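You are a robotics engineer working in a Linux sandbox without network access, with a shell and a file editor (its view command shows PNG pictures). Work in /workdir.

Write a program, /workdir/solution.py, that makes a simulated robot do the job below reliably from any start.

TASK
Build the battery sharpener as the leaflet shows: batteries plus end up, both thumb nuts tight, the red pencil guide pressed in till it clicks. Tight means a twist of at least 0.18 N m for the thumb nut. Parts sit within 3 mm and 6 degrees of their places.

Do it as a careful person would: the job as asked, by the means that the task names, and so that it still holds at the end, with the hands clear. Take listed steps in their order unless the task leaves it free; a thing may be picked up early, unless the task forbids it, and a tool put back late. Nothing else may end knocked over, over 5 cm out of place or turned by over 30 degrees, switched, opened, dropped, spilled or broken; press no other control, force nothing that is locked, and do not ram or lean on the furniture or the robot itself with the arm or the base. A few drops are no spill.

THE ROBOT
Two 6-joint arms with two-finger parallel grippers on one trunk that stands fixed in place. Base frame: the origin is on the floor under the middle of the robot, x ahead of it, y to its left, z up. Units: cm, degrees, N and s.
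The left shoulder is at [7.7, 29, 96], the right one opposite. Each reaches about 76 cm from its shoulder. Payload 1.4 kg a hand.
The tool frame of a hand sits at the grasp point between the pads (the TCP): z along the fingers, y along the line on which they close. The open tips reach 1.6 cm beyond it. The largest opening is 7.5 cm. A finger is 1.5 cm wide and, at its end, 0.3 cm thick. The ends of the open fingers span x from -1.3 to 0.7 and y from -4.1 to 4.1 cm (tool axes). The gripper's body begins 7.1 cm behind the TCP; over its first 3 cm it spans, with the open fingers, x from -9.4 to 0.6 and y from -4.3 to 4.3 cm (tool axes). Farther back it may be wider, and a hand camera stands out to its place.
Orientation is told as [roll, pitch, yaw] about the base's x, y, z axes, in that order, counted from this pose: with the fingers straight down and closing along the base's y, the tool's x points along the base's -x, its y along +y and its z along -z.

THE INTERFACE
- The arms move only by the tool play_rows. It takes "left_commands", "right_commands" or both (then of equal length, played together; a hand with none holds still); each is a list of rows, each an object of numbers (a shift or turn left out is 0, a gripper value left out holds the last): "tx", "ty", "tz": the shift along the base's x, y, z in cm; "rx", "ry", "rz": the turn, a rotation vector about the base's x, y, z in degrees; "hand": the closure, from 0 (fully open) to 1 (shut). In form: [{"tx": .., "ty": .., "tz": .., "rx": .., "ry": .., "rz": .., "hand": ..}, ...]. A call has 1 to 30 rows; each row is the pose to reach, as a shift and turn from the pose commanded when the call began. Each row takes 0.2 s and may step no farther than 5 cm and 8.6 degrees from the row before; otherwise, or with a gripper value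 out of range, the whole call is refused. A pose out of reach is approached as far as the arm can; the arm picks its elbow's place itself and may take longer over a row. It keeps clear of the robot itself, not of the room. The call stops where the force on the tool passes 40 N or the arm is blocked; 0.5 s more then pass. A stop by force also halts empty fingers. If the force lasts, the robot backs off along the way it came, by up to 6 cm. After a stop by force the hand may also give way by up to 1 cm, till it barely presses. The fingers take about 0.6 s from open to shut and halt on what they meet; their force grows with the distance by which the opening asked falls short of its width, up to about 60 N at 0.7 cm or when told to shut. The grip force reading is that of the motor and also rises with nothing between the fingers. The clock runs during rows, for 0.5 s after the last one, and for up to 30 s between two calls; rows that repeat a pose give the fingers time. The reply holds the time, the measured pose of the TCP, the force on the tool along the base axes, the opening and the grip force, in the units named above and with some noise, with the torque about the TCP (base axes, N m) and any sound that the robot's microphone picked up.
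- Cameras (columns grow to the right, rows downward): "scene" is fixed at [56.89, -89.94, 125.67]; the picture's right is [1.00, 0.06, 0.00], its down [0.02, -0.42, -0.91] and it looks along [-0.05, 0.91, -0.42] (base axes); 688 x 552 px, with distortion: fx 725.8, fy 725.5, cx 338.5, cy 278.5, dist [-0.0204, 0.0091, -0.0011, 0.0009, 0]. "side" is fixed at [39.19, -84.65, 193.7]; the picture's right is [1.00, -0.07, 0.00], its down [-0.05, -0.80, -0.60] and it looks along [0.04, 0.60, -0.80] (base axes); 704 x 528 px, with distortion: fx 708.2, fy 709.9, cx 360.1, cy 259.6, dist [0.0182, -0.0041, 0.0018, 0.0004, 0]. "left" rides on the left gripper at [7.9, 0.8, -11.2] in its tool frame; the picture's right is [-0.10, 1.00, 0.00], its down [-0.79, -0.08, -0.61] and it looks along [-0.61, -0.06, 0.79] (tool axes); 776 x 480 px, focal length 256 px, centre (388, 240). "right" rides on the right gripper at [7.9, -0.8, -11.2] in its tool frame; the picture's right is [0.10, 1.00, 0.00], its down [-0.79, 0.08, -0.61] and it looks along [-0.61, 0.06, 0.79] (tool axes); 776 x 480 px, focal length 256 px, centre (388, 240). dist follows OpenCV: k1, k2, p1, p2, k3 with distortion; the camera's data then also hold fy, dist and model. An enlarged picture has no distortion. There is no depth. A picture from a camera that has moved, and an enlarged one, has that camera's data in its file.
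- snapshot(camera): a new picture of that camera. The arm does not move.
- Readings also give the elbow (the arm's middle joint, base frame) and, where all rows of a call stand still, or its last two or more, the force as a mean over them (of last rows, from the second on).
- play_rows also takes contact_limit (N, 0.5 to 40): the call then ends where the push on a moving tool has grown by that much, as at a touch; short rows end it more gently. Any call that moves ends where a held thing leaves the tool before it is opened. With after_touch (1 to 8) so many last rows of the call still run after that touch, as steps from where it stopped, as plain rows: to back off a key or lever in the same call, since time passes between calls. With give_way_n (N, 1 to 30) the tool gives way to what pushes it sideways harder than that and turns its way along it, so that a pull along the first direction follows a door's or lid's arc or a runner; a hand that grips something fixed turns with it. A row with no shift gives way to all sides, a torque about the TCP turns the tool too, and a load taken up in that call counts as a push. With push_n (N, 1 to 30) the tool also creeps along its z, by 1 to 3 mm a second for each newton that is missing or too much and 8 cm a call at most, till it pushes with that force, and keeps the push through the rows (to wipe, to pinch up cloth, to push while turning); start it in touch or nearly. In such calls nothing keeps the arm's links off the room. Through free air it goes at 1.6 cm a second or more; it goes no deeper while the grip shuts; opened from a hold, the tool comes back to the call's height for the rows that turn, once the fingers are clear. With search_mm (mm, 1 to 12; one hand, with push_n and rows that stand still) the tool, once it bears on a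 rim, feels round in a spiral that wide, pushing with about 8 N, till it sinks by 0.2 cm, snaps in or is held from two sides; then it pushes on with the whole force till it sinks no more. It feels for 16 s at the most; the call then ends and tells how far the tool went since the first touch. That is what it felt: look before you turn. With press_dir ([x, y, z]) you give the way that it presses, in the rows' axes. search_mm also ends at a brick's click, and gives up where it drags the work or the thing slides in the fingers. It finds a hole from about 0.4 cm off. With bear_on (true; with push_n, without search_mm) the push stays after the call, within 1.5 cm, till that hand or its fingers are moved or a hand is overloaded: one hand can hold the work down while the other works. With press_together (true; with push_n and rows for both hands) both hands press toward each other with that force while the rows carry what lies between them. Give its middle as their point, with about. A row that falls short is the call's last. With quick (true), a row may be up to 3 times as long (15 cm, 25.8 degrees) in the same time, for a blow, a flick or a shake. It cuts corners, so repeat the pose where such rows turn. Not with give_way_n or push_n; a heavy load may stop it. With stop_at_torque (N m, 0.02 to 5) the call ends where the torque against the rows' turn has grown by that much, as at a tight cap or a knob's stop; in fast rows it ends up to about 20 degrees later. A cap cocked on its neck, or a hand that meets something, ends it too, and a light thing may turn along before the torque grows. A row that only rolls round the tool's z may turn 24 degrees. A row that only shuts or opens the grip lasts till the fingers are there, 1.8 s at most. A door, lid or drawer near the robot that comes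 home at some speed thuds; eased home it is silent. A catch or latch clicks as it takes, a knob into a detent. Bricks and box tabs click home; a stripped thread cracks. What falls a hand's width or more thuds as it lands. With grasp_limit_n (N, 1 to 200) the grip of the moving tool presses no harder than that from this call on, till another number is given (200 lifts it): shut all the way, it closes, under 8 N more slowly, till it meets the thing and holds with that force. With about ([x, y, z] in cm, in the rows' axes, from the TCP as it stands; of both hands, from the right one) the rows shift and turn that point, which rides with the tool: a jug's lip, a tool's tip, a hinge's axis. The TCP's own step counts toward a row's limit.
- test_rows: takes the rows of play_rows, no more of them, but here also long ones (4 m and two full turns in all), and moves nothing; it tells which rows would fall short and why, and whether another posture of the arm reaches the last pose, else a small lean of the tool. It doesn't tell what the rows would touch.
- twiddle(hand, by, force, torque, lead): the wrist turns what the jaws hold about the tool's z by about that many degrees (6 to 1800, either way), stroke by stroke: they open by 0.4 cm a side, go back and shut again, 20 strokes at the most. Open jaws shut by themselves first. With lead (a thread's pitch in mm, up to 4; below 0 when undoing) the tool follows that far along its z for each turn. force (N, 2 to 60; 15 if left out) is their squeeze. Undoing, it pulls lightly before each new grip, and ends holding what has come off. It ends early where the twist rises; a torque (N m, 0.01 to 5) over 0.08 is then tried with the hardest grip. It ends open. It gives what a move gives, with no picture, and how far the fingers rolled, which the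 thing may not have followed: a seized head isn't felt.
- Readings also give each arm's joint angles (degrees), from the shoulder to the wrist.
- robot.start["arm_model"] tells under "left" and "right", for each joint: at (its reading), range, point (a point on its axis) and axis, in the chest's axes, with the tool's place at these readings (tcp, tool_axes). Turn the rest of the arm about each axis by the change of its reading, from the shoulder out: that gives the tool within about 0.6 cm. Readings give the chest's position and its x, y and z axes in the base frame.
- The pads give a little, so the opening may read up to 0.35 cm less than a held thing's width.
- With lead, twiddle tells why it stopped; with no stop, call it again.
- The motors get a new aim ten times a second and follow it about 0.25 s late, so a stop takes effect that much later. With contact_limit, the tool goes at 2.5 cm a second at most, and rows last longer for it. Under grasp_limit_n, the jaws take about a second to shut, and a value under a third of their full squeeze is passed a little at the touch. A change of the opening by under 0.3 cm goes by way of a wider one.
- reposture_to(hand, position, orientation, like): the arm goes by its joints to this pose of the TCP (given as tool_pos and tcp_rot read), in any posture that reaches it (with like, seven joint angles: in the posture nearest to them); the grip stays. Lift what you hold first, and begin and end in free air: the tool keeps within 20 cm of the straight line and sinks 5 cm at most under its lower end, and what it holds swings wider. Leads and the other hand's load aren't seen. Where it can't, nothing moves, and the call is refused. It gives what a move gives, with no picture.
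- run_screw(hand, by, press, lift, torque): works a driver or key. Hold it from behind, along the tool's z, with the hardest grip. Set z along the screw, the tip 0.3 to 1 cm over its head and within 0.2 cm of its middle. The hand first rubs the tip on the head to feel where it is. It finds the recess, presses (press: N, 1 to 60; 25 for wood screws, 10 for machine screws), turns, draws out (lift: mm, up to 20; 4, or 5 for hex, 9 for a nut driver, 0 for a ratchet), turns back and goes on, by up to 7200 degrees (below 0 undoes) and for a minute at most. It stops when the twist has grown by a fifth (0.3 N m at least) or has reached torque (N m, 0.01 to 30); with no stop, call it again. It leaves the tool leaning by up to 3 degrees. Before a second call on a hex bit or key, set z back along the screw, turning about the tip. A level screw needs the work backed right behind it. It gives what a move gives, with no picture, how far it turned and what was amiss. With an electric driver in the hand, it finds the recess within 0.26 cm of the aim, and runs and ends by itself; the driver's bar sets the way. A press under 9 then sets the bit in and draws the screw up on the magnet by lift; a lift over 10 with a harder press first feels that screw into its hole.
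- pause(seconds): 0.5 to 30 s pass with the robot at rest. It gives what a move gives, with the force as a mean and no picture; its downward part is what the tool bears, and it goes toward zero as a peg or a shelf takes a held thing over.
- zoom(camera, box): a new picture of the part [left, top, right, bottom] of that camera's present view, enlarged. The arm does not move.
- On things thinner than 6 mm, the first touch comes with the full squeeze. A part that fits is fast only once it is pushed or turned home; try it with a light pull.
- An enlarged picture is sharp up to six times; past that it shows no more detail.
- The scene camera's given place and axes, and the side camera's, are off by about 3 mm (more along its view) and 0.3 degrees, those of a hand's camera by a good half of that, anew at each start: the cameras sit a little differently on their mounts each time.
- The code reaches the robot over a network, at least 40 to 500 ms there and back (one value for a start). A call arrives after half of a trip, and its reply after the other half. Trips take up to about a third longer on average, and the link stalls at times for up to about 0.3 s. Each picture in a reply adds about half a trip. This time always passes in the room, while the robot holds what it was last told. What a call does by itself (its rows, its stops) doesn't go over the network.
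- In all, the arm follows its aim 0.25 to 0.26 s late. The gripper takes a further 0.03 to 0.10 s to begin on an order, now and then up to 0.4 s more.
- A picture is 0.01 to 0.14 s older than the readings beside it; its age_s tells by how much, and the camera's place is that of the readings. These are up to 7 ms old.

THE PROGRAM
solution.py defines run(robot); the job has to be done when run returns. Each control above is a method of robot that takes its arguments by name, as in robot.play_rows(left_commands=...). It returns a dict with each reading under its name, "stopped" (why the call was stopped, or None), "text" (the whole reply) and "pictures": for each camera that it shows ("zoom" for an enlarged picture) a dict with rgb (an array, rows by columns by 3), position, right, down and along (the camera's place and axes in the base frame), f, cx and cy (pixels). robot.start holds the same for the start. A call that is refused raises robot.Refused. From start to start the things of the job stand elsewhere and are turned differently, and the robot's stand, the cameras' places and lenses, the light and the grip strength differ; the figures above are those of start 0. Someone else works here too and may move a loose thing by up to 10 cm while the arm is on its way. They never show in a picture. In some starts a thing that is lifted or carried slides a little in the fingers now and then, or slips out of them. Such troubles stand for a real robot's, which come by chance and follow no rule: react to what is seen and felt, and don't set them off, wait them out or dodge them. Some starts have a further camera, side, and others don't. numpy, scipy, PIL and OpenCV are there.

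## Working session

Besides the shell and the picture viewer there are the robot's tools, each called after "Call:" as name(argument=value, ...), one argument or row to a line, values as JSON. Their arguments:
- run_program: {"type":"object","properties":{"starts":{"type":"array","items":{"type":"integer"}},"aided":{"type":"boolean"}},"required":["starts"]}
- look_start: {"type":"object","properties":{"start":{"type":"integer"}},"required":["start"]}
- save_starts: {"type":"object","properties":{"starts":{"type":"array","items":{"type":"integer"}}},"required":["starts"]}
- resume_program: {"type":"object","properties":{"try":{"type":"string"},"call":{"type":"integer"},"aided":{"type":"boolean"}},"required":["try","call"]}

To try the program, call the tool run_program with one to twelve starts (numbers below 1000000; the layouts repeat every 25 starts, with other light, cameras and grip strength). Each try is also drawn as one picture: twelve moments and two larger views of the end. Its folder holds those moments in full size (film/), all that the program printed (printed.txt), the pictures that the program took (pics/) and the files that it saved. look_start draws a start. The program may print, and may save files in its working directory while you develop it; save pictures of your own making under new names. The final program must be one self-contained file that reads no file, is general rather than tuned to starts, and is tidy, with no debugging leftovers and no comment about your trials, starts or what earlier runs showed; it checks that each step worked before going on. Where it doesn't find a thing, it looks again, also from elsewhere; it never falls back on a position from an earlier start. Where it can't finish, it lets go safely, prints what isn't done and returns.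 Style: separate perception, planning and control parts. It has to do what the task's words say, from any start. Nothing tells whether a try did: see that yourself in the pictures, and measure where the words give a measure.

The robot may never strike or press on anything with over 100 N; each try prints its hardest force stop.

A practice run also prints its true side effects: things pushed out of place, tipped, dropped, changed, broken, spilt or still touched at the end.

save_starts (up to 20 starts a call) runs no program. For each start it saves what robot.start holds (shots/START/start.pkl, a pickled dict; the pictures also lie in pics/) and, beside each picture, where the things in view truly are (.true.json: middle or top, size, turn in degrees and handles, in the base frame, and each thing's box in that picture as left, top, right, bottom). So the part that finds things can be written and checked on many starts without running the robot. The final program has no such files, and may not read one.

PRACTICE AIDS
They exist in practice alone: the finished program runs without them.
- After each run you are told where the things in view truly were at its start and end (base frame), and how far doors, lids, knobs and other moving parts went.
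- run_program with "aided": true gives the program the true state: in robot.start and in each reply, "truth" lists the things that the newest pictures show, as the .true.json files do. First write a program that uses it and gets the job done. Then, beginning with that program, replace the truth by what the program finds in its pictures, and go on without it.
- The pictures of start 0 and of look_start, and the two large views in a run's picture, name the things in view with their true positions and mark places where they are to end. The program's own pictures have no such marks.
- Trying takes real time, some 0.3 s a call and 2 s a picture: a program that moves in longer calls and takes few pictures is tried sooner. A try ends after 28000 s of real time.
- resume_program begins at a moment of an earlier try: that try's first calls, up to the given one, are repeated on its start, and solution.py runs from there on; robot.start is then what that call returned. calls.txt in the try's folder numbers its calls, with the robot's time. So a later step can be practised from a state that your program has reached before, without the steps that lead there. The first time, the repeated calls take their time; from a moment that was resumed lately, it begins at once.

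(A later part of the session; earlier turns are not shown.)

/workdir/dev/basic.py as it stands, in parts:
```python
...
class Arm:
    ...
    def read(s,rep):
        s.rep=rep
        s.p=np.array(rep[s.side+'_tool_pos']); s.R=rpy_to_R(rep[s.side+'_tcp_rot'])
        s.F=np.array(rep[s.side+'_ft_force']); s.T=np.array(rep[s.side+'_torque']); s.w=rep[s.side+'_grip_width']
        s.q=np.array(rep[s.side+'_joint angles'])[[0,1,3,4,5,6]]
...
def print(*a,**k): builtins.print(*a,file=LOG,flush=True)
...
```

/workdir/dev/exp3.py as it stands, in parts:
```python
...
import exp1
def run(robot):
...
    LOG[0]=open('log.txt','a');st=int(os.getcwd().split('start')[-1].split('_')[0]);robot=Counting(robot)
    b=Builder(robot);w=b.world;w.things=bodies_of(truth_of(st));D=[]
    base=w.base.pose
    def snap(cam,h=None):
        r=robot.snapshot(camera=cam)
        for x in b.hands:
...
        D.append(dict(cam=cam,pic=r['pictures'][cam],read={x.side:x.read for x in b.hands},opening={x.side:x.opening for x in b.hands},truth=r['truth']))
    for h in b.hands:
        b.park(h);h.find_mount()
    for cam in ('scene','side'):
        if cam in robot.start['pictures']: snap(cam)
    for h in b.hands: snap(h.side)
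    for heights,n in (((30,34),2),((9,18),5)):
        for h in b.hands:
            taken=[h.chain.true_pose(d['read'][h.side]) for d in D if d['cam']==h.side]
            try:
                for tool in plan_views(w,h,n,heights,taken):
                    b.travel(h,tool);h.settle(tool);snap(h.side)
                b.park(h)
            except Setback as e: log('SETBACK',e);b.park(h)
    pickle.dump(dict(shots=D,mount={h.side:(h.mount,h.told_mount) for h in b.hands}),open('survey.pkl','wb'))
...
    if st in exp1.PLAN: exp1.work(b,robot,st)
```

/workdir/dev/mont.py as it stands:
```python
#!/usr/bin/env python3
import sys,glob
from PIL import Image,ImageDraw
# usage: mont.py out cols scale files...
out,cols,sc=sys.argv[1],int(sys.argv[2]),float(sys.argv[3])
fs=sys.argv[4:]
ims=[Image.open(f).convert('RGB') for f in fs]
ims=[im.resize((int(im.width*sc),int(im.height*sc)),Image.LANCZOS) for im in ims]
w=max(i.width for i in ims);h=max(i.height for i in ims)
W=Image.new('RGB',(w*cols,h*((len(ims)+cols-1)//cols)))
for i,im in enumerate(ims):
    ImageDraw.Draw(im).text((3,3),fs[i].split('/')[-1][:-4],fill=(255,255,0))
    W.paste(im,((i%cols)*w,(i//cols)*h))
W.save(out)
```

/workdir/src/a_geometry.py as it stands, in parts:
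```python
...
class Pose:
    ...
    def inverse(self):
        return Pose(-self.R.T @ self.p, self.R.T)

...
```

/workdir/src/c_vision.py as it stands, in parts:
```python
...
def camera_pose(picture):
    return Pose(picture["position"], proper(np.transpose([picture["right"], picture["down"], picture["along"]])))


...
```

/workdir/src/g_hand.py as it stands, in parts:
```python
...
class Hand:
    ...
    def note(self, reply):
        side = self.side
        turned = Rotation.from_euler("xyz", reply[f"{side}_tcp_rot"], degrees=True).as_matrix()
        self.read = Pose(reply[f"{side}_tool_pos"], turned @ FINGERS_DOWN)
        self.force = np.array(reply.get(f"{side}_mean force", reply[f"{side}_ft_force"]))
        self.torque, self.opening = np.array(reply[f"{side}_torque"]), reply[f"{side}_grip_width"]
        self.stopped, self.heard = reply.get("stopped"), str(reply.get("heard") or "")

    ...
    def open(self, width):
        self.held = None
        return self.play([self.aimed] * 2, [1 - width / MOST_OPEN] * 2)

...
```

Call:
run_program(
  starts=[0,1,2,3,4,5,6,7,8,9,10,12],
  aided=true,
)

```text
start 0: the program crashed; ended at 9 s after 5 calls; force stops 0; side effects: none; picture: runs/019_start0/film.png
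truly, at the start (base frame, cm): sharpener base middle [44.9, 5.2, 80.0], turned -24.0 degrees; drive gear middle [24.8, 8.6, 75.7], turned -75.0 degrees; idler gear middle [23.8, 30.6, 74.8], turned -38.0 degrees; spacer middle [31.1, 3.1, 75.0], turned -38.0 degrees; spacer middle [27.8, 16.7, 75.0], turned -27.0 degrees; spacer middle [18.9, 13.0, 75.0], turned -48.0 degrees; gear deck middle [37.0, 26.9, 74.9], turned -28.0 degrees; motor middle [23.6, 39.0, 77.8], turned -38.0 degrees; cutter head middle [41.3, -13.9, 77.0], turned -19.0 degrees; shavings cup middle [51.4, -13.5, 76.7], turned -34.0 degrees; ring gear middle [61.2, -24.9, 74.7], turned -29.0 degrees; battery middle [59.3, 7.2, 76.5], turned -16.0 degrees; battery middle [64.2, 1.7, 76.5], turned -25.0 degrees; sharpener hood middle [75.8, -6.5, 79.4], turned -39.0 degrees; thumb nut middle [63.5, -17.2, 74.7], turned -19.0 degrees; thumb nut middle [70.2, -18.5, 74.7], turned -36.0 degrees
truly, at the end (base frame, cm): sharpener base middle [44.9, 5.2, 80.0], turned -24.0 degrees; drive gear middle [24.8, 8.6, 75.7], turned -75.0 degrees; idler gear middle [23.8, 30.6, 74.8], turned -38.0 degrees; spacer middle [31.1, 3.1, 75.0], turned -38.0 degrees; spacer middle [27.8, 16.7, 75.0], turned -27.0 degrees; spacer middle [18.9, 13.0, 75.0], turned -48.0 degrees; gear deck middle [37.0, 26.9, 74.9], turned -28.0 degrees; motor middle [23.6, 39.0, 77.8], turned -38.0 degrees; cutter head middle [41.3, -13.9, 77.0], turned -19.0 degrees; shavings cup middle [51.4, -13.5, 76.7], turned -34.0 degrees; ring gear middle [61.2, -24.9, 74.7], turned -29.0 degrees; battery middle [59.3, 7.2, 76.5], turned -16.0 degrees; battery middle [64.2, 1.7, 76.5], turned -25.0 degrees; sharpener hood middle [75.8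, -6.5, 79.4], turned -39.0 degrees; thumb nut middle [63.5, -17.2, 74.7], turned -19.0 degrees; thumb nut middle [70.2, -18.5, 74.7], turned -36.0 degrees
Traceback (most recent call last):
  File "/workdir/dev/exp3.py", line 15, in run
    if cam in robot.start['pictures']: snap(cam)
                                       ~~~~^^^^^
  File "/workdir/dev/exp3.py", line 10, in snap
    for x in b.hands: x.note(r)
                      ~~~~~~^^^
  File "/workdir/src/g_hand.py", line 23, in note
    turned = Rotation.from_euler("xyz", reply[f"{side}_tcp_rot"], degrees=True).as_matrix()
                                        ~~~~~^^^^^^^^^^^^^^^^^^^
KeyError: 'left_tcp_rot'

start 1: the program crashed; ended at 9 s after 5 calls; force stops 0; side effects: none; picture: runs/019_start1/film.png
truly, at the start (base frame, cm): sharpener base middle [46.4, -1.6, 80.0], turned -113.0 degrees; drive gear middle [52.3, 20.4, 75.7], turned -170.0 degrees; idler gear middle [62.8, 22.7, 74.8], turned -109.0 degrees; spacer middle [65.9, 2.2, 75.0], turned -140.0 degrees; spacer middle [55.8, 8.6, 75.0], turned -161.0 degrees; spacer middle [66.0, 18.5, 75.0], turned -132.0 degrees; gear deck middle [74.9, 10.6, 74.9], turned -153.0 degrees; motor middle [80.9, 24.1, 77.8], turned -102.0 degrees; cutter head middle [30.0, 3.1, 77.0], turned -101.0 degrees; shavings cup middle [23.4, -5.4, 76.7], turned -130.0 degrees; ring gear middle [23.5, -18.6, 74.7], turned -123.0 degrees; battery middle [47.8, -17.6, 76.5], turned -111.0 degrees; battery middle [34.5, -9.5, 76.5], turned -128.0 degrees; sharpener hood middle [38.0, -34.9, 79.4], turned -119.0 degrees; thumb nut middle [31.9, -20.1, 74.7], turned -100.0 degrees; thumb nut middle [21.4, -32.3, 74.7], turned -125.0 degrees
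truly, at the end (base frame, cm): sharpener base middle [46.4, -1.6, 80.0], turned -113.0 degrees; drive gear middle [52.3, 20.4, 75.7], turned -170.0 degrees; idler gear middle [62.8, 22.7, 74.8], turned -109.0 degrees; spacer middle [65.9, 2.2, 75.0], turned -140.0 degrees; spacer middle [55.8, 8.6, 75.0], turned -161.0 degrees; spacer middle [66.0, 18.5, 75.0], turned -132.0 degrees; gear deck middle [74.9, 10.6, 74.9], turned -153.0 degrees; motor middle [80.9, 24.1, 77.8], turned -102.0 degrees; cutter head middle [30.0, 3.1, 77.0], turned -101.0 degrees; shavings cup middle [23.4, -5.4, 76.7], turned -130.0 degrees; ring gear middle [23.5, -18.6, 74.7], turned -123.0 degrees; battery middle [47.8, -17.6, 76.5], turned -111.0 degrees; battery middle [34.5, -9.5, 76.5], turned -128.0 degrees; sharpener hood middle [38.0, -34.9, 79.4], turned -119.0 degrees; thumb nut middle [31.9, -20.1, 74.7], turned -100.0 degrees; thumb nut middle [21.4, -32.3, 74.7], turned -125.0 degrees
Traceback (most recent call last):
  File "/workdir/dev/exp3.py", line 15, in run
    if cam in robot.start['pictures']: snap(cam)
                                       ~~~~^^^^^
  File "/workdir/dev/exp3.py", line 10, in snap
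    for x in b.hands: x.note(r)
                      ~~~~~~^^^
  File "/workdir/src/g_hand.py", line 23, in note
    turned = Rotation.from_euler("xyz", reply[f"{side}_tcp_rot"], degrees=True).as_matrix()
                                        ~~~~~^^^^^^^^^^^^^^^^^^^
KeyError: 'left_tcp_rot'

start 2: the program crashed; ended at 8 s after 5 calls; force stops 0; side effects: none; picture: runs/019_start2/film.png
truly, at the start (base frame, cm): sharpener base middle [53.8, 12.4, 80.0], turned -79.0 degrees; drive gear middle [37.9, 23.6, 75.7], turned -88.0 degrees; idler gear middle [39.8, 47.2, 74.8], turned -98.0 degrees; spacer middle [63.0, 29.7, 75.0], turned -77.0 degrees; spacer middle [40.8, 29.5, 75.0], turned -92.0 degrees; spacer middle [47.0, 37.0, 75.0], turned -109.0 degrees; gear deck middle [60.5, 41.6, 74.9], turned -87.0 degrees; motor middle [54.7, 53.5, 77.8], turned -82.0 degrees; cutter head middle [38.4, 11.8, 77.0], turned -69.0 degrees; shavings cup middle [51.1, -3.0, 76.7], turned -94.0 degrees; ring gear middle [37.3, -5.7, 74.7], turned -110.0 degrees; battery middle [43.4, 10.2, 76.5], turned -94.0 degrees; battery middle [50.2, -10.3, 76.5], turned -85.0 degrees; sharpener hood middle [62.3, -9.3, 79.4], turned -85.0 degrees; thumb nut middle [48.2, -15.4, 74.7], turned -105.0 degrees; thumb nut middle [53.0, -20.7, 74.7], turned -76.0 degrees
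truly, at the end (base frame, cm): sharpener base middle [53.8, 12.4, 80.0], turned -79.0 degrees; drive gear middle [37.9, 23.6, 75.7], turned -88.0 degrees; idler gear middle [39.8, 47.2, 74.8], turned -98.0 degrees; spacer middle [63.0, 29.7, 75.0], turned -77.0 degrees; spacer middle [40.8, 29.5, 75.0], turned -92.0 degrees; spacer middle [47.0, 37.0, 75.0], turned -109.0 degrees; gear deck middle [60.5, 41.6, 74.9], turned -87.0 degrees; motor middle [54.7, 53.5, 77.8], turned -82.0 degrees; cutter head middle [38.4, 11.8, 77.0], turned -69.0 degrees; shavings cup middle [51.1, -3.0, 76.7], turned -94.0 degrees; ring gear middle [37.3, -5.7, 74.7], turned -110.0 degrees; battery middle [43.4, 10.2, 76.5], turned -94.0 degrees; battery middle [50.2, -10.3, 76.5], turned -85.0 degrees; sharpener hood middle [62.3, -9.3, 79.4], turned -85.0 degrees; thumb nut middle [48.2, -15.4, 74.7], turned -105.0 degrees; thumb nut middle [53.0, -20.7, 74.7], turned -76.0 degrees
Traceback (most recent call last):
  File "/workdir/dev/exp3.py", line 15, in run
    if cam in robot.start['pictures']: snap(cam)
                                       ~~~~^^^^^
  File "/workdir/dev/exp3.py", line 10, in snap
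    for x in b.hands: x.note(r)
                      ~~~~~~^^^
  File "/workdir/src/g_hand.py", line 23, in note
    turned = Rotation.from_euler("xyz", reply[f"{side}_tcp_rot"], degrees=True).as_matrix()
                                        ~~~~~^^^^^^^^^^^^^^^^^^^
KeyError: 'left_tcp_rot'

start 3: the program crashed; ended at 12 s after 5 calls; force stops 0; side effects: none; picture: runs/019_start3/film.png
truly, at the start (base frame, cm): sharpener base middle [51.5, -9.6, 80.0], turned -76.0 degrees; drive gear middle [39.7, 5.0, 75.7], turned -84.0 degrees; idler gear middle [29.5, 6.3, 74.8], turned -66.0 degrees; spacer middle [46.0, 6.5, 75.0], turned -82.0 degrees; spacer middle [48.5, 18.3, 75.0], turned -74.0 degrees; spacer middle [35.0, 23.2, 75.0], turned -91.0 degrees; gear deck middle [61.3, 19.5, 74.9], turned -73.0 degrees; motor middle [48.3, 31.7, 77.8], turned -106.0 degrees; cutter head middle [30.4, -19.5, 77.0], turned -62.0 degrees; shavings cup middle [32.7, -34.0, 76.7], turned -69.0 degrees; ring gear middle [33.6, -45.9, 74.7], turned -79.0 degrees; battery middle [57.2, -24.4, 76.5], turned -121.0 degrees; battery middle [45.0, -23.7, 76.5], turned -123.0 degrees; sharpener hood middle [57.3, -38.8, 79.4], turned -74.0 degrees; thumb nut middle [44.4, -34.9, 74.7], turned -78.0 degrees; thumb nut middle [44.4, -45.3, 74.7], turned -71.0 degrees
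truly, at the end (base frame, cm): sharpener base middle [51.5, -9.6, 80.0], turned -76.0 degrees; drive gear middle [39.7, 5.0, 75.7], turned -84.0 degrees; idler gear middle [29.5, 6.3, 74.8], turned -66.0 degrees; spacer middle [46.0, 6.5, 75.0], turned -82.0 degrees; spacer middle [48.5, 18.3, 75.0], turned -74.0 degrees; spacer middle [35.0, 23.2, 75.0], turned -91.0 degrees; gear deck middle [61.3, 19.5, 74.9], turned -73.0 degrees; motor middle [48.3, 31.7, 77.8], turned -106.0 degrees; cutter head middle [30.4, -19.5, 77.0], turned -62.0 degrees; shavings cup middle [32.7, -34.0, 76.7], turned -69.0 degrees; ring gear middle [33.6, -45.9, 74.7], turned -79.0 degrees; battery middle [57.2, -24.4, 76.5], turned -121.0 degrees; battery middle [45.0, -23.7, 76.5], turned -123.0 degrees; sharpener hood middle [57.3, -38.8, 79.4], turned -74.0 degrees; thumb nut middle [44.4, -34.9, 74.7], turned -78.0 degrees; thumb nut middle [44.4, -45.3, 74.7], turned -71.0 degrees
Traceback (most recent call last):
  File "/workdir/dev/exp3.py", line 15, in run
    if cam in robot.start['pictures']: snap(cam)
                                       ~~~~^^^^^
  File "/workdir/dev/exp3.py", line 10, in snap
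    for x in b.hands: x.note(r)
                      ~~~~~~^^^
  File "/workdir/src/g_hand.py", line 23, in note
    turned = Rotation.from_euler("xyz", reply[f"{side}_tcp_rot"], degrees=True).as_matrix()
                                        ~~~~~^^^^^^^^^^^^^^^^^^^
KeyError: 'left_tcp_rot'

start 4: the program crashed; ended at 10 s after 5 calls; force stops 0; side effects: none; picture: runs/019_start4/film.png
truly, at the start (base frame, cm): sharpener base middle [48.8, 5.3, 80.0], turned -61.0 degrees; drive gear middle [27.3, 12.7, 75.7], turned -26.0 degrees; idler gear middle [21.5, 5.9, 74.8], turned -54.0 degrees; spacer middle [37.9, 22.3, 75.0], turned -16.0 degrees; spacer middle [32.2, 22.5, 75.0], turned -69.0 degrees; spacer middle [23.7, 30.0, 75.0], turned -47.0 degrees; gear deck middle [39.8, 32.5, 74.9], turned -61.0 degrees; motor middle [24.1, 39.9, 77.8], turned -59.0 degrees; cutter head middle [43.7, -18.7, 77.0], turned -68.0 degrees; shavings cup middle [57.2, -20.6, 76.7], turned -59.0 degrees; ring gear middle [64.5, -30.5, 74.7], turned -26.0 degrees; battery middle [44.0, -7.9, 76.5], turned -34.0 degrees; battery middle [58.0, -7.0, 76.5], turned -48.0 degrees; sharpener hood middle [72.0, -8.5, 79.4], turned -39.0 degrees; thumb nut middle [64.9, -17.8, 74.7], turned -45.0 degrees; thumb nut middle [70.6, -22.5, 74.7], turned -24.0 degrees
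truly, at the end (base frame, cm): sharpener base middle [48.8, 5.3, 80.0], turned -61.0 degrees; drive gear middle [27.3, 12.7, 75.7], turned -26.0 degrees; idler gear middle [21.5, 5.9, 74.8], turned -54.0 degrees; spacer middle [37.9, 22.3, 75.0], turned -16.0 degrees; spacer middle [32.2, 22.5, 75.0], turned -69.0 degrees; spacer middle [23.7, 30.0, 75.0], turned -47.0 degrees; gear deck middle [39.8, 32.5, 74.9], turned -61.0 degrees; motor middle [24.1, 39.9, 77.8], turned -59.0 degrees; cutter head middle [43.7, -18.7, 77.0], turned -68.0 degrees; shavings cup middle [57.2, -20.6, 76.7], turned -59.0 degrees; ring gear middle [64.5, -30.5, 74.7], turned -26.0 degrees; battery middle [44.0, -7.9, 76.5], turned -34.0 degrees; battery middle [58.0, -7.0, 76.5], turned -48.0 degrees; sharpener hood middle [72.0, -8.5, 79.4], turned -39.0 degrees; thumb nut middle [64.9, -17.8, 74.7], turned -45.0 degrees; thumb nut middle [70.6, -22.5, 74.7], turned -24.0 degrees
Traceback (most recent call last):
  File "/workdir/dev/exp3.py", line 15, in run
    if cam in robot.start['pictures']: snap(cam)
                                       ~~~~^^^^^
  File "/workdir/dev/exp3.py", line 10, in snap
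    for x in b.hands: x.note(r)
                      ~~~~~~^^^
  File "/workdir/src/g_hand.py", line 23, in note
    turned = Rotation.from_euler("xyz", reply[f"{side}_tcp_rot"], degrees=True).as_matrix()
                                        ~~~~~^^^^^^^^^^^^^^^^^^^
KeyError: 'left_tcp_rot'

start 5: the program crashed; ended at 9 s after 5 calls; force stops 0; side effects: none; picture: runs/019_start5/film.png
truly, at the start (base frame, cm): sharpener base middle [61.3, 0.6, 80.0], turned -94.0 degrees; drive gear middle [45.5, 12.3, 75.7], turned -116.0 degrees; idler gear middle [49.4, 26.6, 74.8], turned -125.0 degrees; spacer middle [50.0, 18.2, 75.0], turned -119.0 degrees; spacer middle [65.8, 12.9, 75.0], turned -55.0 degrees; spacer middle [60.0, 26.6, 75.0], turned -95.0 degrees; gear deck middle [68.3, 23.4, 74.9], turned -78.0 degrees; motor middle [61.0, 39.7, 77.8], turned -58.0 degrees; cutter head middle [47.8, -14.9, 77.0], turned -125.0 degrees; shavings cup middle [46.2, -21.3, 76.7], turned -93.0 degrees; ring gear middle [40.0, -36.2, 74.7], turned -86.0 degrees; battery middle [52.7, -15.5, 76.5], turned -79.0 degrees; battery middle [53.8, -22.2, 76.5], turned -108.0 degrees; sharpener hood middle [68.3, -23.2, 79.4], turned -67.0 degrees; thumb nut middle [53.2, -27.1, 74.7], turned -104.0 degrees; thumb nut middle [52.9, -37.9, 74.7], turned -104.0 degrees
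truly, at the end (base frame, cm): sharpener base middle [61.3, 0.6, 80.0], turned -94.0 degrees; drive gear middle [45.5, 12.3, 75.7], turned -116.0 degrees; idler gear middle [49.4, 26.6, 74.8], turned -125.0 degrees; spacer middle [50.0, 18.2, 75.0], turned -119.0 degrees; spacer middle [65.8, 12.9, 75.0], turned -55.0 degrees; spacer middle [60.0, 26.6, 75.0], turned -95.0 degrees; gear deck middle [68.3, 23.4, 74.9], turned -78.0 degrees; motor middle [61.0, 39.7, 77.8], turned -58.0 degrees; cutter head middle [47.8, -14.9, 77.0], turned -125.0 degrees; shavings cup middle [46.2, -21.3, 76.7], turned -93.0 degrees; ring gear middle [40.0, -36.2, 74.7], turned -86.0 degrees; battery middle [52.7, -15.5, 76.5], turned -79.0 degrees; battery middle [53.8, -22.2, 76.5], turned -108.0 degrees; sharpener hood middle [68.3, -23.2, 79.4], turned -67.0 degrees; thumb nut middle [53.2, -27.1, 74.7], turned -104.0 degrees; thumb nut middle [52.9, -37.9, 74.7], turned -104.0 degrees
Traceback (most recent call last):
  File "/workdir/dev/exp3.py", line 15, in run
    if cam in robot.start['pictures']: snap(cam)
                                       ~~~~^^^^^
  File "/workdir/dev/exp3.py", line 10, in snap
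    for x in b.hands: x.note(r)
                      ~~~~~~^^^
  File "/workdir/src/g_hand.py", line 23, in note
    turned = Rotation.from_euler("xyz", reply[f"{side}_tcp_rot"], degrees=True).as_matrix()
                                        ~~~~~^^^^^^^^^^^^^^^^^^^
KeyError: 'left_tcp_rot'

start 6: the program crashed; ended at 8 s after 5 calls; force stops 0; side effects: none; picture: runs/019_start6/film.png
truly, at the start (base frame, cm): sharpener base middle [59.4, -1.2, 80.0], turned -93.0 degrees; drive gear middle [48.3, 17.1, 75.7], turned -126.0 degrees; idler gear middle [46.1, 31.9, 74.8], turned -104.0 degrees; spacer middle [54.3, 13.9, 75.0], turned -125.0 degrees; spacer middle [49.3, 23.9, 75.0], turned -80.0 degrees; spacer middle [54.1, 27.4, 75.0], turned -66.0 degrees; gear deck middle [64.3, 24.4, 74.9], turned -83.0 degrees; motor middle [54.2, 36.3, 77.8], turned -95.0 degrees; cutter head middle [50.6, -13.4, 77.0], turned -84.0 degrees; shavings cup middle [44.5, -22.6, 76.7], turned -85.0 degrees; ring gear middle [45.5, -32.9, 74.7], turned -123.0 degrees; battery middle [60.9, -14.5, 76.5], turned -93.0 degrees; battery middle [53.5, -22.9, 76.5], turned -92.0 degrees; sharpener hood middle [68.5, -27.6, 79.4], turned -89.0 degrees; thumb nut middle [56.3, -30.8, 74.7], turned -106.0 degrees; thumb nut middle [54.1, -39.3, 74.7], turned -100.0 degrees
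truly, at the end (base frame, cm): sharpener base middle [59.4, -1.2, 80.0], turned -93.0 degrees; drive gear middle [48.3, 17.1, 75.7], turned -126.0 degrees; idler gear middle [46.1, 31.9, 74.8], turned -104.0 degrees; spacer middle [54.3, 13.9, 75.0], turned -125.0 degrees; spacer middle [49.3, 23.9, 75.0], turned -80.0 degrees; spacer middle [54.1, 27.4, 75.0], turned -66.0 degrees; gear deck middle [64.3, 24.4, 74.9], turned -83.0 degrees; motor middle [54.2, 36.3, 77.8], turned -95.0 degrees; cutter head middle [50.6, -13.4, 77.0], turned -84.0 degrees; shavings cup middle [44.5, -22.6, 76.7], turned -85.0 degrees; ring gear middle [45.5, -32.9, 74.7], turned -123.0 degrees; battery middle [60.9, -14.5, 76.5], turned -93.0 degrees; battery middle [53.5, -22.9, 76.5], turned -92.0 degrees; sharpener hood middle [68.5, -27.6, 79.4], turned -89.0 degrees; thumb nut middle [56.3, -30.8, 74.7], turned -106.0 degrees; thumb nut middle [54.1, -39.3, 74.7], turned -100.0 degrees
Traceback (most recent call last):
  File "/workdir/dev/exp3.py", line 15, in run
    if cam in robot.start['pictures']: snap(cam)
                                       ~~~~^^^^^
  File "/workdir/dev/exp3.py", line 10, in snap
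    for x in b.hands: x.note(r)
                      ~~~~~~^^^
  File "/workdir/src/g_hand.py", line 23, in note
    turned = Rotation.from_euler("xyz", reply[f"{side}_tcp_rot"], degrees=True).as_matrix()
                                        ~~~~~^^^^^^^^^^^^^^^^^^^
KeyError: 'left_tcp_rot'

start 7: the program crashed; ended at 10 s after 5 calls; force stops 0; side effects: none; picture: runs/019_start7/film.png
truly, at the start (base frame, cm): sharpener base middle [60.7, 4.8, 80.0], turned -103.0 degrees; drive gear middle [39.9, 15.2, 75.7], turned -129.0 degrees; idler gear middle [50.8, 20.3, 74.8], turned -119.0 degrees; spacer middle [45.4, 6.8, 75.0], turned -74.0 degrees; spacer middle [50.9, 26.4, 75.0], turned -71.0 degrees; spacer middle [52.1, 34.1, 75.0], turned -80.0 degrees; gear deck middle [65.6, 27.8, 74.9], turned -104.0 degrees; motor middle [48.0, 43.0, 77.8], turned -53.0 degrees; cutter head middle [51.4, -10.9, 77.0], turned -113.0 degrees; shavings cup middle [41.2, -22.7, 76.7], turned -116.0 degrees; ring gear middle [40.6, -32.9, 74.7], turned -87.0 degrees; battery middle [49.4, -5.1, 76.5], turned -57.0 degrees; battery middle [52.8, -23.4, 76.5], turned -60.0 degrees; sharpener hood middle [64.6, -29.2, 79.4], turned -82.0 degrees; thumb nut middle [48.1, -17.9, 74.7], turned -102.0 degrees; thumb nut middle [53.5, -28.6, 74.7], turned -105.0 degrees
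truly, at the end (base frame, cm): sharpener base middle [60.7, 4.8, 80.0], turned -103.0 degrees; drive gear middle [39.9, 15.2, 75.7], turned -129.0 degrees; idler gear middle [50.8, 20.3, 74.8], turned -119.0 degrees; spacer middle [45.4, 6.8, 75.0], turned -74.0 degrees; spacer middle [50.9, 26.4, 75.0], turned -71.0 degrees; spacer middle [52.1, 34.1, 75.0], turned -80.0 degrees; gear deck middle [65.6, 27.8, 74.9], turned -104.0 degrees; motor middle [48.0, 43.0, 77.8], turned -53.0 degrees; cutter head middle [51.4, -10.9, 77.0], turned -113.0 degrees; shavings cup middle [41.2, -22.7, 76.7], turned -116.0 degrees; ring gear middle [40.6, -32.9, 74.7], turned -87.0 degrees; battery middle [49.4, -5.1, 76.5], turned -57.0 degrees; battery middle [52.8, -23.4, 76.5], turned -60.0 degrees; sharpener hood middle [64.6, -29.2, 79.4], turned -82.0 degrees; thumb nut middle [48.1, -17.9, 74.7], turned -102.0 degrees; thumb nut middle [53.5, -28.6, 74.7], turned -105.0 degrees
Traceback (most recent call last):
  File "/workdir/dev/exp3.py", line 15, in run
    if cam in robot.start['pictures']: snap(cam)
                                       ~~~~^^^^^
  File "/workdir/dev/exp3.py", line 10, in snap
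    for x in b.hands: x.note(r)
                      ~~~~~~^^^
  File "/workdir/src/g_hand.py", line 23, in note
    turned = Rotation.from_euler("xyz", reply[f"{side}_tcp_rot"], degrees=True).as_matrix()
                                        ~~~~~^^^^^^^^^^^^^^^^^^^
KeyError: 'left_tcp_rot'

start 8: the program crashed; ended at 9 s after 5 calls; force stops 0; side effects: none; picture: runs/019_start8/film.png
truly, at the start (base frame, cm): sharpener base middle [62.2, -4.5, 80.0], turned -88.0 degrees; drive gear middle [41.9, 4.8, 75.7], turned -112.0 degrees; idler gear middle [50.2, 20.0, 74.8], turned -72.0 degrees; spacer middle [49.9, 9.9, 75.0], turned -110.0 degrees; spacer middle [56.6, 10.2, 75.0], turned -119.0 degrees; spacer middle [46.0, 23.5, 75.0], turned -73.0 degrees; gear deck middle [66.5, 19.0, 74.9], turned -111.0 degrees; motor middle [51.7, 31.7, 77.8], turned -87.0 degrees; cutter head middle [49.9, -21.0, 77.0], turned -84.0 degrees; shavings cup middle [40.7, -28.9, 76.7], turned -66.0 degrees; ring gear middle [53.9, -42.7, 74.7], turned -61.0 degrees; battery middle [57.7, -19.0, 76.5], turned -124.0 degrees; battery middle [43.6, -20.7, 76.5], turned -105.0 degrees; sharpener hood middle [77.6, -30.1, 79.4], turned -69.0 degrees; thumb nut middle [53.2, -28.3, 74.7], turned -107.0 degrees; thumb nut middle [52.8, -34.0, 74.7], turned -71.0 degrees
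truly, at the end (base frame, cm): sharpener base middle [62.2, -4.5, 80.0], turned -88.0 degrees; drive gear middle [41.9, 4.8, 75.7], turned -112.0 degrees; idler gear middle [50.2, 20.0, 74.8], turned -72.0 degrees; spacer middle [49.9, 9.9, 75.0], turned -110.0 degrees; spacer middle [56.6, 10.2, 75.0], turned -119.0 degrees; spacer middle [46.0, 23.5, 75.0], turned -73.0 degrees; gear deck middle [66.5, 19.0, 74.9], turned -111.0 degrees; motor middle [51.7, 31.7, 77.8], turned -87.0 degrees; cutter head middle [49.9, -21.0, 77.0], turned -84.0 degrees; shavings cup middle [40.7, -28.9, 76.7], turned -66.0 degrees; ring gear middle [53.9, -42.7, 74.7], turned -61.0 degrees; battery middle [57.7, -19.0, 76.5], turned -124.0 degrees; battery middle [43.6, -20.7, 76.5], turned -105.0 degrees; sharpener hood middle [77.6, -30.1, 79.4], turned -69.0 degrees; thumb nut middle [53.2, -28.3, 74.7], turned -107.0 degrees; thumb nut middle [52.8, -34.0, 74.7], turned -71.0 degrees
Traceback (most recent call last):
  File "/workdir/dev/exp3.py", line 15, in run
    if cam in robot.start['pictures']: snap(cam)
                                       ~~~~^^^^^
  File "/workdir/dev/exp3.py", line 10, in snap
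    for x in b.hands: x.note(r)
                      ~~~~~~^^^
  File "/workdir/src/g_hand.py", line 23, in note
    turned = Rotation.from_euler("xyz", reply[f"{side}_tcp_rot"], degrees=True).as_matrix()
                                        ~~~~~^^^^^^^^^^^^^^^^^^^
KeyError: 'left_tcp_rot'

start 9: the program crashed; ended at 8 s after 5 calls; force stops 0; side effects: none; picture: runs/019_start9/film.png
truly, at the start (base frame, cm): sharpener base middle [56.8, 1.9, 80.0], turned -90.0 degrees; drive gear middle [39.5, 11.0, 75.7], turned -117.0 degrees; idler gear middle [43.7, 21.4, 74.8], turned -128.0 degrees; spacer middle [48.6, 10.6, 75.0], turned -106.0 degrees; spacer middle [62.8, 20.5, 75.0], turned -57.0 degrees; spacer middle [67.4, 21.1, 75.0], turned -70.0 degrees; gear deck middle [64.0, 32.1, 74.9], turned -78.0 degrees; motor middle [51.6, 43.2, 77.8], turned -99.0 degrees; cutter head middle [50.9, -11.0, 77.0], turned -101.0 degrees; shavings cup middle [44.5, -20.5, 76.7], turned -119.0 degrees; ring gear middle [46.4, -28.9, 74.7], turned -88.0 degrees; battery middle [57.7, -12.6, 76.5], turned -64.0 degrees; battery middle [52.8, -22.7, 76.5], turned -87.0 degrees; sharpener hood middle [65.0, -25.9, 79.4], turned -89.0 degrees; thumb nut middle [53.4, -30.2, 74.7], turned -115.0 degrees; thumb nut middle [53.2, -38.4, 74.7], turned -91.0 degrees
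truly, at the end (base frame, cm): sharpener base middle [56.8, 1.9, 80.0], turned -90.0 degrees; drive gear middle [39.5, 11.0, 75.7], turned -117.0 degrees; idler gear middle [43.7, 21.4, 74.8], turned -128.0 degrees; spacer middle [48.6, 10.6, 75.0], turned -106.0 degrees; spacer middle [62.8, 20.5, 75.0], turned -57.0 degrees; spacer middle [67.4, 21.1, 75.0], turned -70.0 degrees; gear deck middle [64.0, 32.1, 74.9], turned -78.0 degrees; motor middle [51.6, 43.2, 77.8], turned -99.0 degrees; cutter head middle [50.9, -11.0, 77.0], turned -101.0 degrees; shavings cup middle [44.5, -20.5, 76.7], turned -119.0 degrees; ring gear middle [46.4, -28.9, 74.7], turned -88.0 degrees; battery middle [57.7, -12.6, 76.5], turned -64.0 degrees; battery middle [52.8, -22.7, 76.5], turned -87.0 degrees; sharpener hood middle [65.0, -25.9, 79.4], turned -89.0 degrees; thumb nut middle [53.4, -30.2, 74.7], turned -115.0 degrees; thumb nut middle [53.2, -38.4, 74.7], turned -91.0 degrees
Traceback (most recent call last):
  File "/workdir/dev/exp3.py", line 15, in run
    if cam in robot.start['pictures']: snap(cam)
                                       ~~~~^^^^^
  File "/workdir/dev/exp3.py", line 10, in snap
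    for x in b.hands: x.note(r)
                      ~~~~~~^^^
  File "/workdir/src/g_hand.py", line 23, in note
    turned = Rotation.from_euler("xyz", reply[f"{side}_tcp_rot"], degrees=True).as_matrix()
                                        ~~~~~^^^^^^^^^^^^^^^^^^^
KeyError: 'left_tcp_rot'

start 10: the program crashed; ended at 8 s after 5 calls; force stops 0; side effects: none; picture: runs/019_start10/film.png
truly, at the start (base frame, cm): sharpener base middle [46.6, -18.7, 80.0], turned -88.0 degrees; drive gear middle [33.2, -7.2, 75.7], turned -79.0 degrees; idler gear middle [31.9, 4.1, 74.8], turned -59.0 degrees; spacer middle [56.8, 0.1, 75.0], turned -108.0 degrees; spacer middle [41.7, -1.1, 75.0], turned -74.0 degrees; spacer middle [52.5, 9.8, 75.0], turned -115.0 degrees; gear deck middle [68.2, 5.4, 74.9], turned -56.0 degrees; motor middle [39.7, 22.7, 77.8], turned -81.0 degrees; cutter head middle [30.8, -24.3, 77.0], turned -63.0 degrees; shavings cup middle [34.4, -43.9, 76.7], turned -83.0 degrees; ring gear middle [29.3, -53.9, 74.7], turned -99.0 degrees; battery middle [57.6, -26.3, 76.5], turned -108.0 degrees; battery middle [35.1, -30.4, 76.5], turned -90.0 degrees; sharpener hood middle [56.3, -40.5, 79.4], turned -98.0 degrees; thumb nut middle [43.4, -48.9, 74.7], turned -89.0 degrees; thumb nut middle [46.4, -55.6, 74.7], turned -81.0 degrees
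truly, at the end (base frame, cm): sharpener base middle [46.6, -18.7, 80.0], turned -88.0 degrees; drive gear middle [33.2, -7.2, 75.7], turned -79.0 degrees; idler gear middle [31.9, 4.1, 74.8], turned -59.0 degrees; spacer middle [56.8, 0.1, 75.0], turned -108.0 degrees; spacer middle [41.7, -1.1, 75.0], turned -74.0 degrees; spacer middle [52.5, 9.8, 75.0], turned -115.0 degrees; gear deck middle [68.2, 5.4, 74.9], turned -56.0 degrees; motor middle [39.7, 22.7, 77.8], turned -81.0 degrees; cutter head middle [30.8, -24.3, 77.0], turned -63.0 degrees; shavings cup middle [34.4, -43.9, 76.7], turned -83.0 degrees; ring gear middle [29.3, -53.9, 74.7], turned -99.0 degrees; battery middle [57.6, -26.3, 76.5], turned -108.0 degrees; battery middle [35.1, -30.4, 76.5], turned -90.0 degrees; sharpener hood middle [56.3, -40.5, 79.4], turned -98.0 degrees; thumb nut middle [43.4, -48.9, 74.7], turned -89.0 degrees; thumb nut middle [46.4, -55.6, 74.7], turned -81.0 degrees
Traceback (most recent call last):
  File "/workdir/dev/exp3.py", line 15, in run
    if cam in robot.start['pictures']: snap(cam)
                                       ~~~~^^^^^
  File "/workdir/dev/exp3.py", line 10, in snap
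    for x in b.hands: x.note(r)
                      ~~~~~~^^^
  File "/workdir/src/g_hand.py", line 23, in note
    turned = Rotation.from_euler("xyz", reply[f"{side}_tcp_rot"], degrees=True).as_matrix()
                                        ~~~~~^^^^^^^^^^^^^^^^^^^
KeyError: 'left_tcp_rot'

start 12: the program crashed; ended at 7 s after 5 calls; force stops 0; side effects: none; picture: runs/019_start12/film.png
truly, at the start (base frame, cm): sharpener base middle [57.3, -5.0, 80.0], turned -89.0 degrees; drive gear middle [38.5, -2.0, 75.7], turned -93.0 degrees; idler gear middle [50.6, 20.5, 74.8], turned -85.0 degrees; spacer middle [46.7, 4.5, 75.0], turned -107.0 degrees; spacer middle [56.6, 12.5, 75.0], turned -56.0 degrees; spacer middle [47.4, 10.0, 75.0], turned -102.0 degrees; gear deck middle [64.8, 17.3, 74.9], turned -95.0 degrees; motor middle [63.7, 29.9, 77.8], turned -71.0 degrees; cutter head middle [48.8, -19.0, 77.0], turned -67.0 degrees; shavings cup middle [41.9, -22.7, 76.7], turned -104.0 degrees; ring gear middle [50.8, -46.5, 74.7], turned -106.0 degrees; battery middle [54.6, -19.9, 76.5], turned -86.0 degrees; battery middle [59.0, -33.8, 76.5], turned -113.0 degrees; sharpener hood middle [74.9, -31.3, 79.4], turned -113.0 degrees; thumb nut middle [59.7, -40.1, 74.7], turned -55.0 degrees; thumb nut middle [53.4, -35.4, 74.7], turned -96.0 degrees
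truly, at the end (base frame, cm): sharpener base middle [57.3, -5.0, 80.0], turned -89.0 degrees; drive gear middle [38.5, -2.0, 75.7], turned -93.0 degrees; idler gear middle [50.6, 20.5, 74.8], turned -85.0 degrees; spacer middle [46.7, 4.5, 75.0], turned -107.0 degrees; spacer middle [56.6, 12.5, 75.0], turned -56.0 degrees; spacer middle [47.4, 10.0, 75.0], turned -102.0 degrees; gear deck middle [64.8, 17.3, 74.9], turned -95.0 degrees; motor middle [63.7, 29.9, 77.8], turned -71.0 degrees; cutter head middle [48.8, -19.0, 77.0], turned -67.0 degrees; shavings cup middle [41.9, -22.7, 76.7], turned -104.0 degrees; ring gear middle [50.8, -46.5, 74.7], turned -106.0 degrees; battery middle [54.6, -19.9, 76.5], turned -86.0 degrees; battery middle [59.0, -33.8, 76.5], turned -113.0 degrees; sharpener hood middle [74.9, -31.3, 79.4], turned -113.0 degrees; thumb nut middle [59.7, -40.1, 74.7], turned -55.0 degrees; thumb nut middle [53.4, -35.4, 74.7], turned -96.0 degrees
Traceback (most recent call last):
  File "/workdir/dev/exp3.py", line 15, in run
    if cam in robot.start['pictures']: snap(cam)
                                       ~~~~^^^^^
  File "/workdir/dev/exp3.py", line 10, in snap
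    for x in b.hands: x.note(r)
                      ~~~~~~^^^
  File "/workdir/src/g_hand.py", line 23, in note
    turned = Rotation.from_euler("xyz", reply[f"{side}_tcp_rot"], degrees=True).as_matrix()
                                        ~~~~~^^^^^^^^^^^^^^^^^^^
KeyError: 'left_tcp_rot'
```

```bash
cd /workdir; python3 - <<'E'
p='dev/exp3.py';s=open(p).read()
s=s.replace("        for x in b.hands: x.note(r)\n","        for x in b.hands:\n            if x.side==cam: x.read=camera_pose(r['pictures'][cam])@x.told_mount.inverse()\n")
s=s.replace("    if st in exp1.PLAN:","    log('survey done',len(D))\n    if st in exp1.PLAN:")
s=s.replace("def run(robot):","def run(robot):\n    try: go(robot)\n    except Exception: log(traceback.format_exc());print('error')\ndef go(robot):")
open(p,'w').write(s)
E
rm -rf runs/019_*
```

```text
(no output)
```

Call:
run_program(
  starts=[1],
  aided=true,
)

```text
start 1: the program ran to its end; ended at 140 s after 56 calls; force stops 0; side effects: none; picture: runs/020_start1/film.png
truly, at the start (base frame, cm): sharpener base middle [46.4, -1.6, 80.0], turned -113.0 degrees; drive gear middle [52.3, 20.4, 75.7], turned -170.0 degrees; idler gear middle [62.8, 22.7, 74.8], turned -109.0 degrees; spacer middle [65.9, 2.2, 75.0], turned -140.0 degrees; spacer middle [55.8, 8.6, 75.0], turned -161.0 degrees; spacer middle [66.0, 18.5, 75.0], turned -132.0 degrees; gear deck middle [74.9, 10.6, 74.9], turned -153.0 degrees; motor middle [80.9, 24.1, 77.8], turned -102.0 degrees; cutter head middle [30.0, 3.1, 77.0], turned -101.0 degrees; shavings cup middle [23.4, -5.4, 76.7], turned -130.0 degrees; ring gear middle [23.5, -18.6, 74.7], turned -123.0 degrees; battery middle [47.8, -17.6, 76.5], turned -111.0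 degrees; battery middle [34.5, -9.5, 76.5], turned -128.0 degrees; sharpener hood middle [38.0, -34.9, 79.4], turned -119.0 degrees; thumb nut middle [31.9, -20.1, 74.7], turned -100.0 degrees; thumb nut middle [21.4, -32.3, 74.7], turned -125.0 degrees
truly, at the end (base frame, cm): sharpener base middle [46.4, -1.6, 80.0], turned -113.0 degrees; drive gear middle [52.3, 20.4, 75.7], turned -170.0 degrees; idler gear middle [62.8, 22.7, 74.8], turned -109.0 degrees; spacer middle [65.9, 2.2, 75.0], turned -140.0 degrees; spacer middle [55.8, 8.6, 75.0], turned -161.0 degrees; spacer middle [66.0, 18.5, 75.0], turned -132.0 degrees; gear deck middle [74.9, 10.6, 74.9], turned -153.0 degrees; motor middle [80.9, 24.1, 77.8], turned -102.0 degrees; cutter head middle [30.0, 3.1, 77.0], turned -101.0 degrees; shavings cup middle [23.4, -5.4, 76.7], turned -130.0 degrees; ring gear middle [23.5, -18.6, 74.7], turned -123.0 degrees; battery middle [47.8, -17.6, 76.5], turned -111.0 degrees; battery middle [34.5, -9.5, 76.5], turned -128.0 degrees; sharpener hood middle [38.0, -34.9, 79.4], turned -119.0 degrees; thumb nut middle [31.9, -20.1, 74.7], turned -100.0 degrees; thumb nut middle [21.4, -32.3, 74.7], turned -125.0 degrees
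```

```bash
cd /workdir; d=$(ls -d runs/*_start1 | tail -1); echo $d; grep -v "^\[.*\]    \. " $d/log.txt | tail; tail -3 $d/log.txt | cut -c1-200; python3 dev/mont.py /tmp/m.png 4 0.62 $(ls $d/pics/*.png | grep -v zoom | tail -16)
```

```text
runs/020_start1
[   3 c2] mount left 0.88 [ 0.02  0.16 -0.2   0.02  0.13  0.04]
[   8 c4] mount right 0.90 [-0.12 -0.09  0.03  0.14  0.14  0.05]
[ 132 c56] survey done 18
[ 130 c55]    . r 30 to [ 33.16 -38.08 104.89] err [ 0.13 -0.19 -0.04] 0.0deg F [ 0.  1. -2.] T [-0.08  0.06 -0.02] w 7.50   
[ 132 c56]    . r 8 to [ 29.   -38.99 105.  ] err [ 0.09  0.04 -0.04] 0.4deg F [ 2. -2.  2.] T [ 0.01 -0.01  0.  ] w 7.50   
[ 132 c56] survey done 18
```

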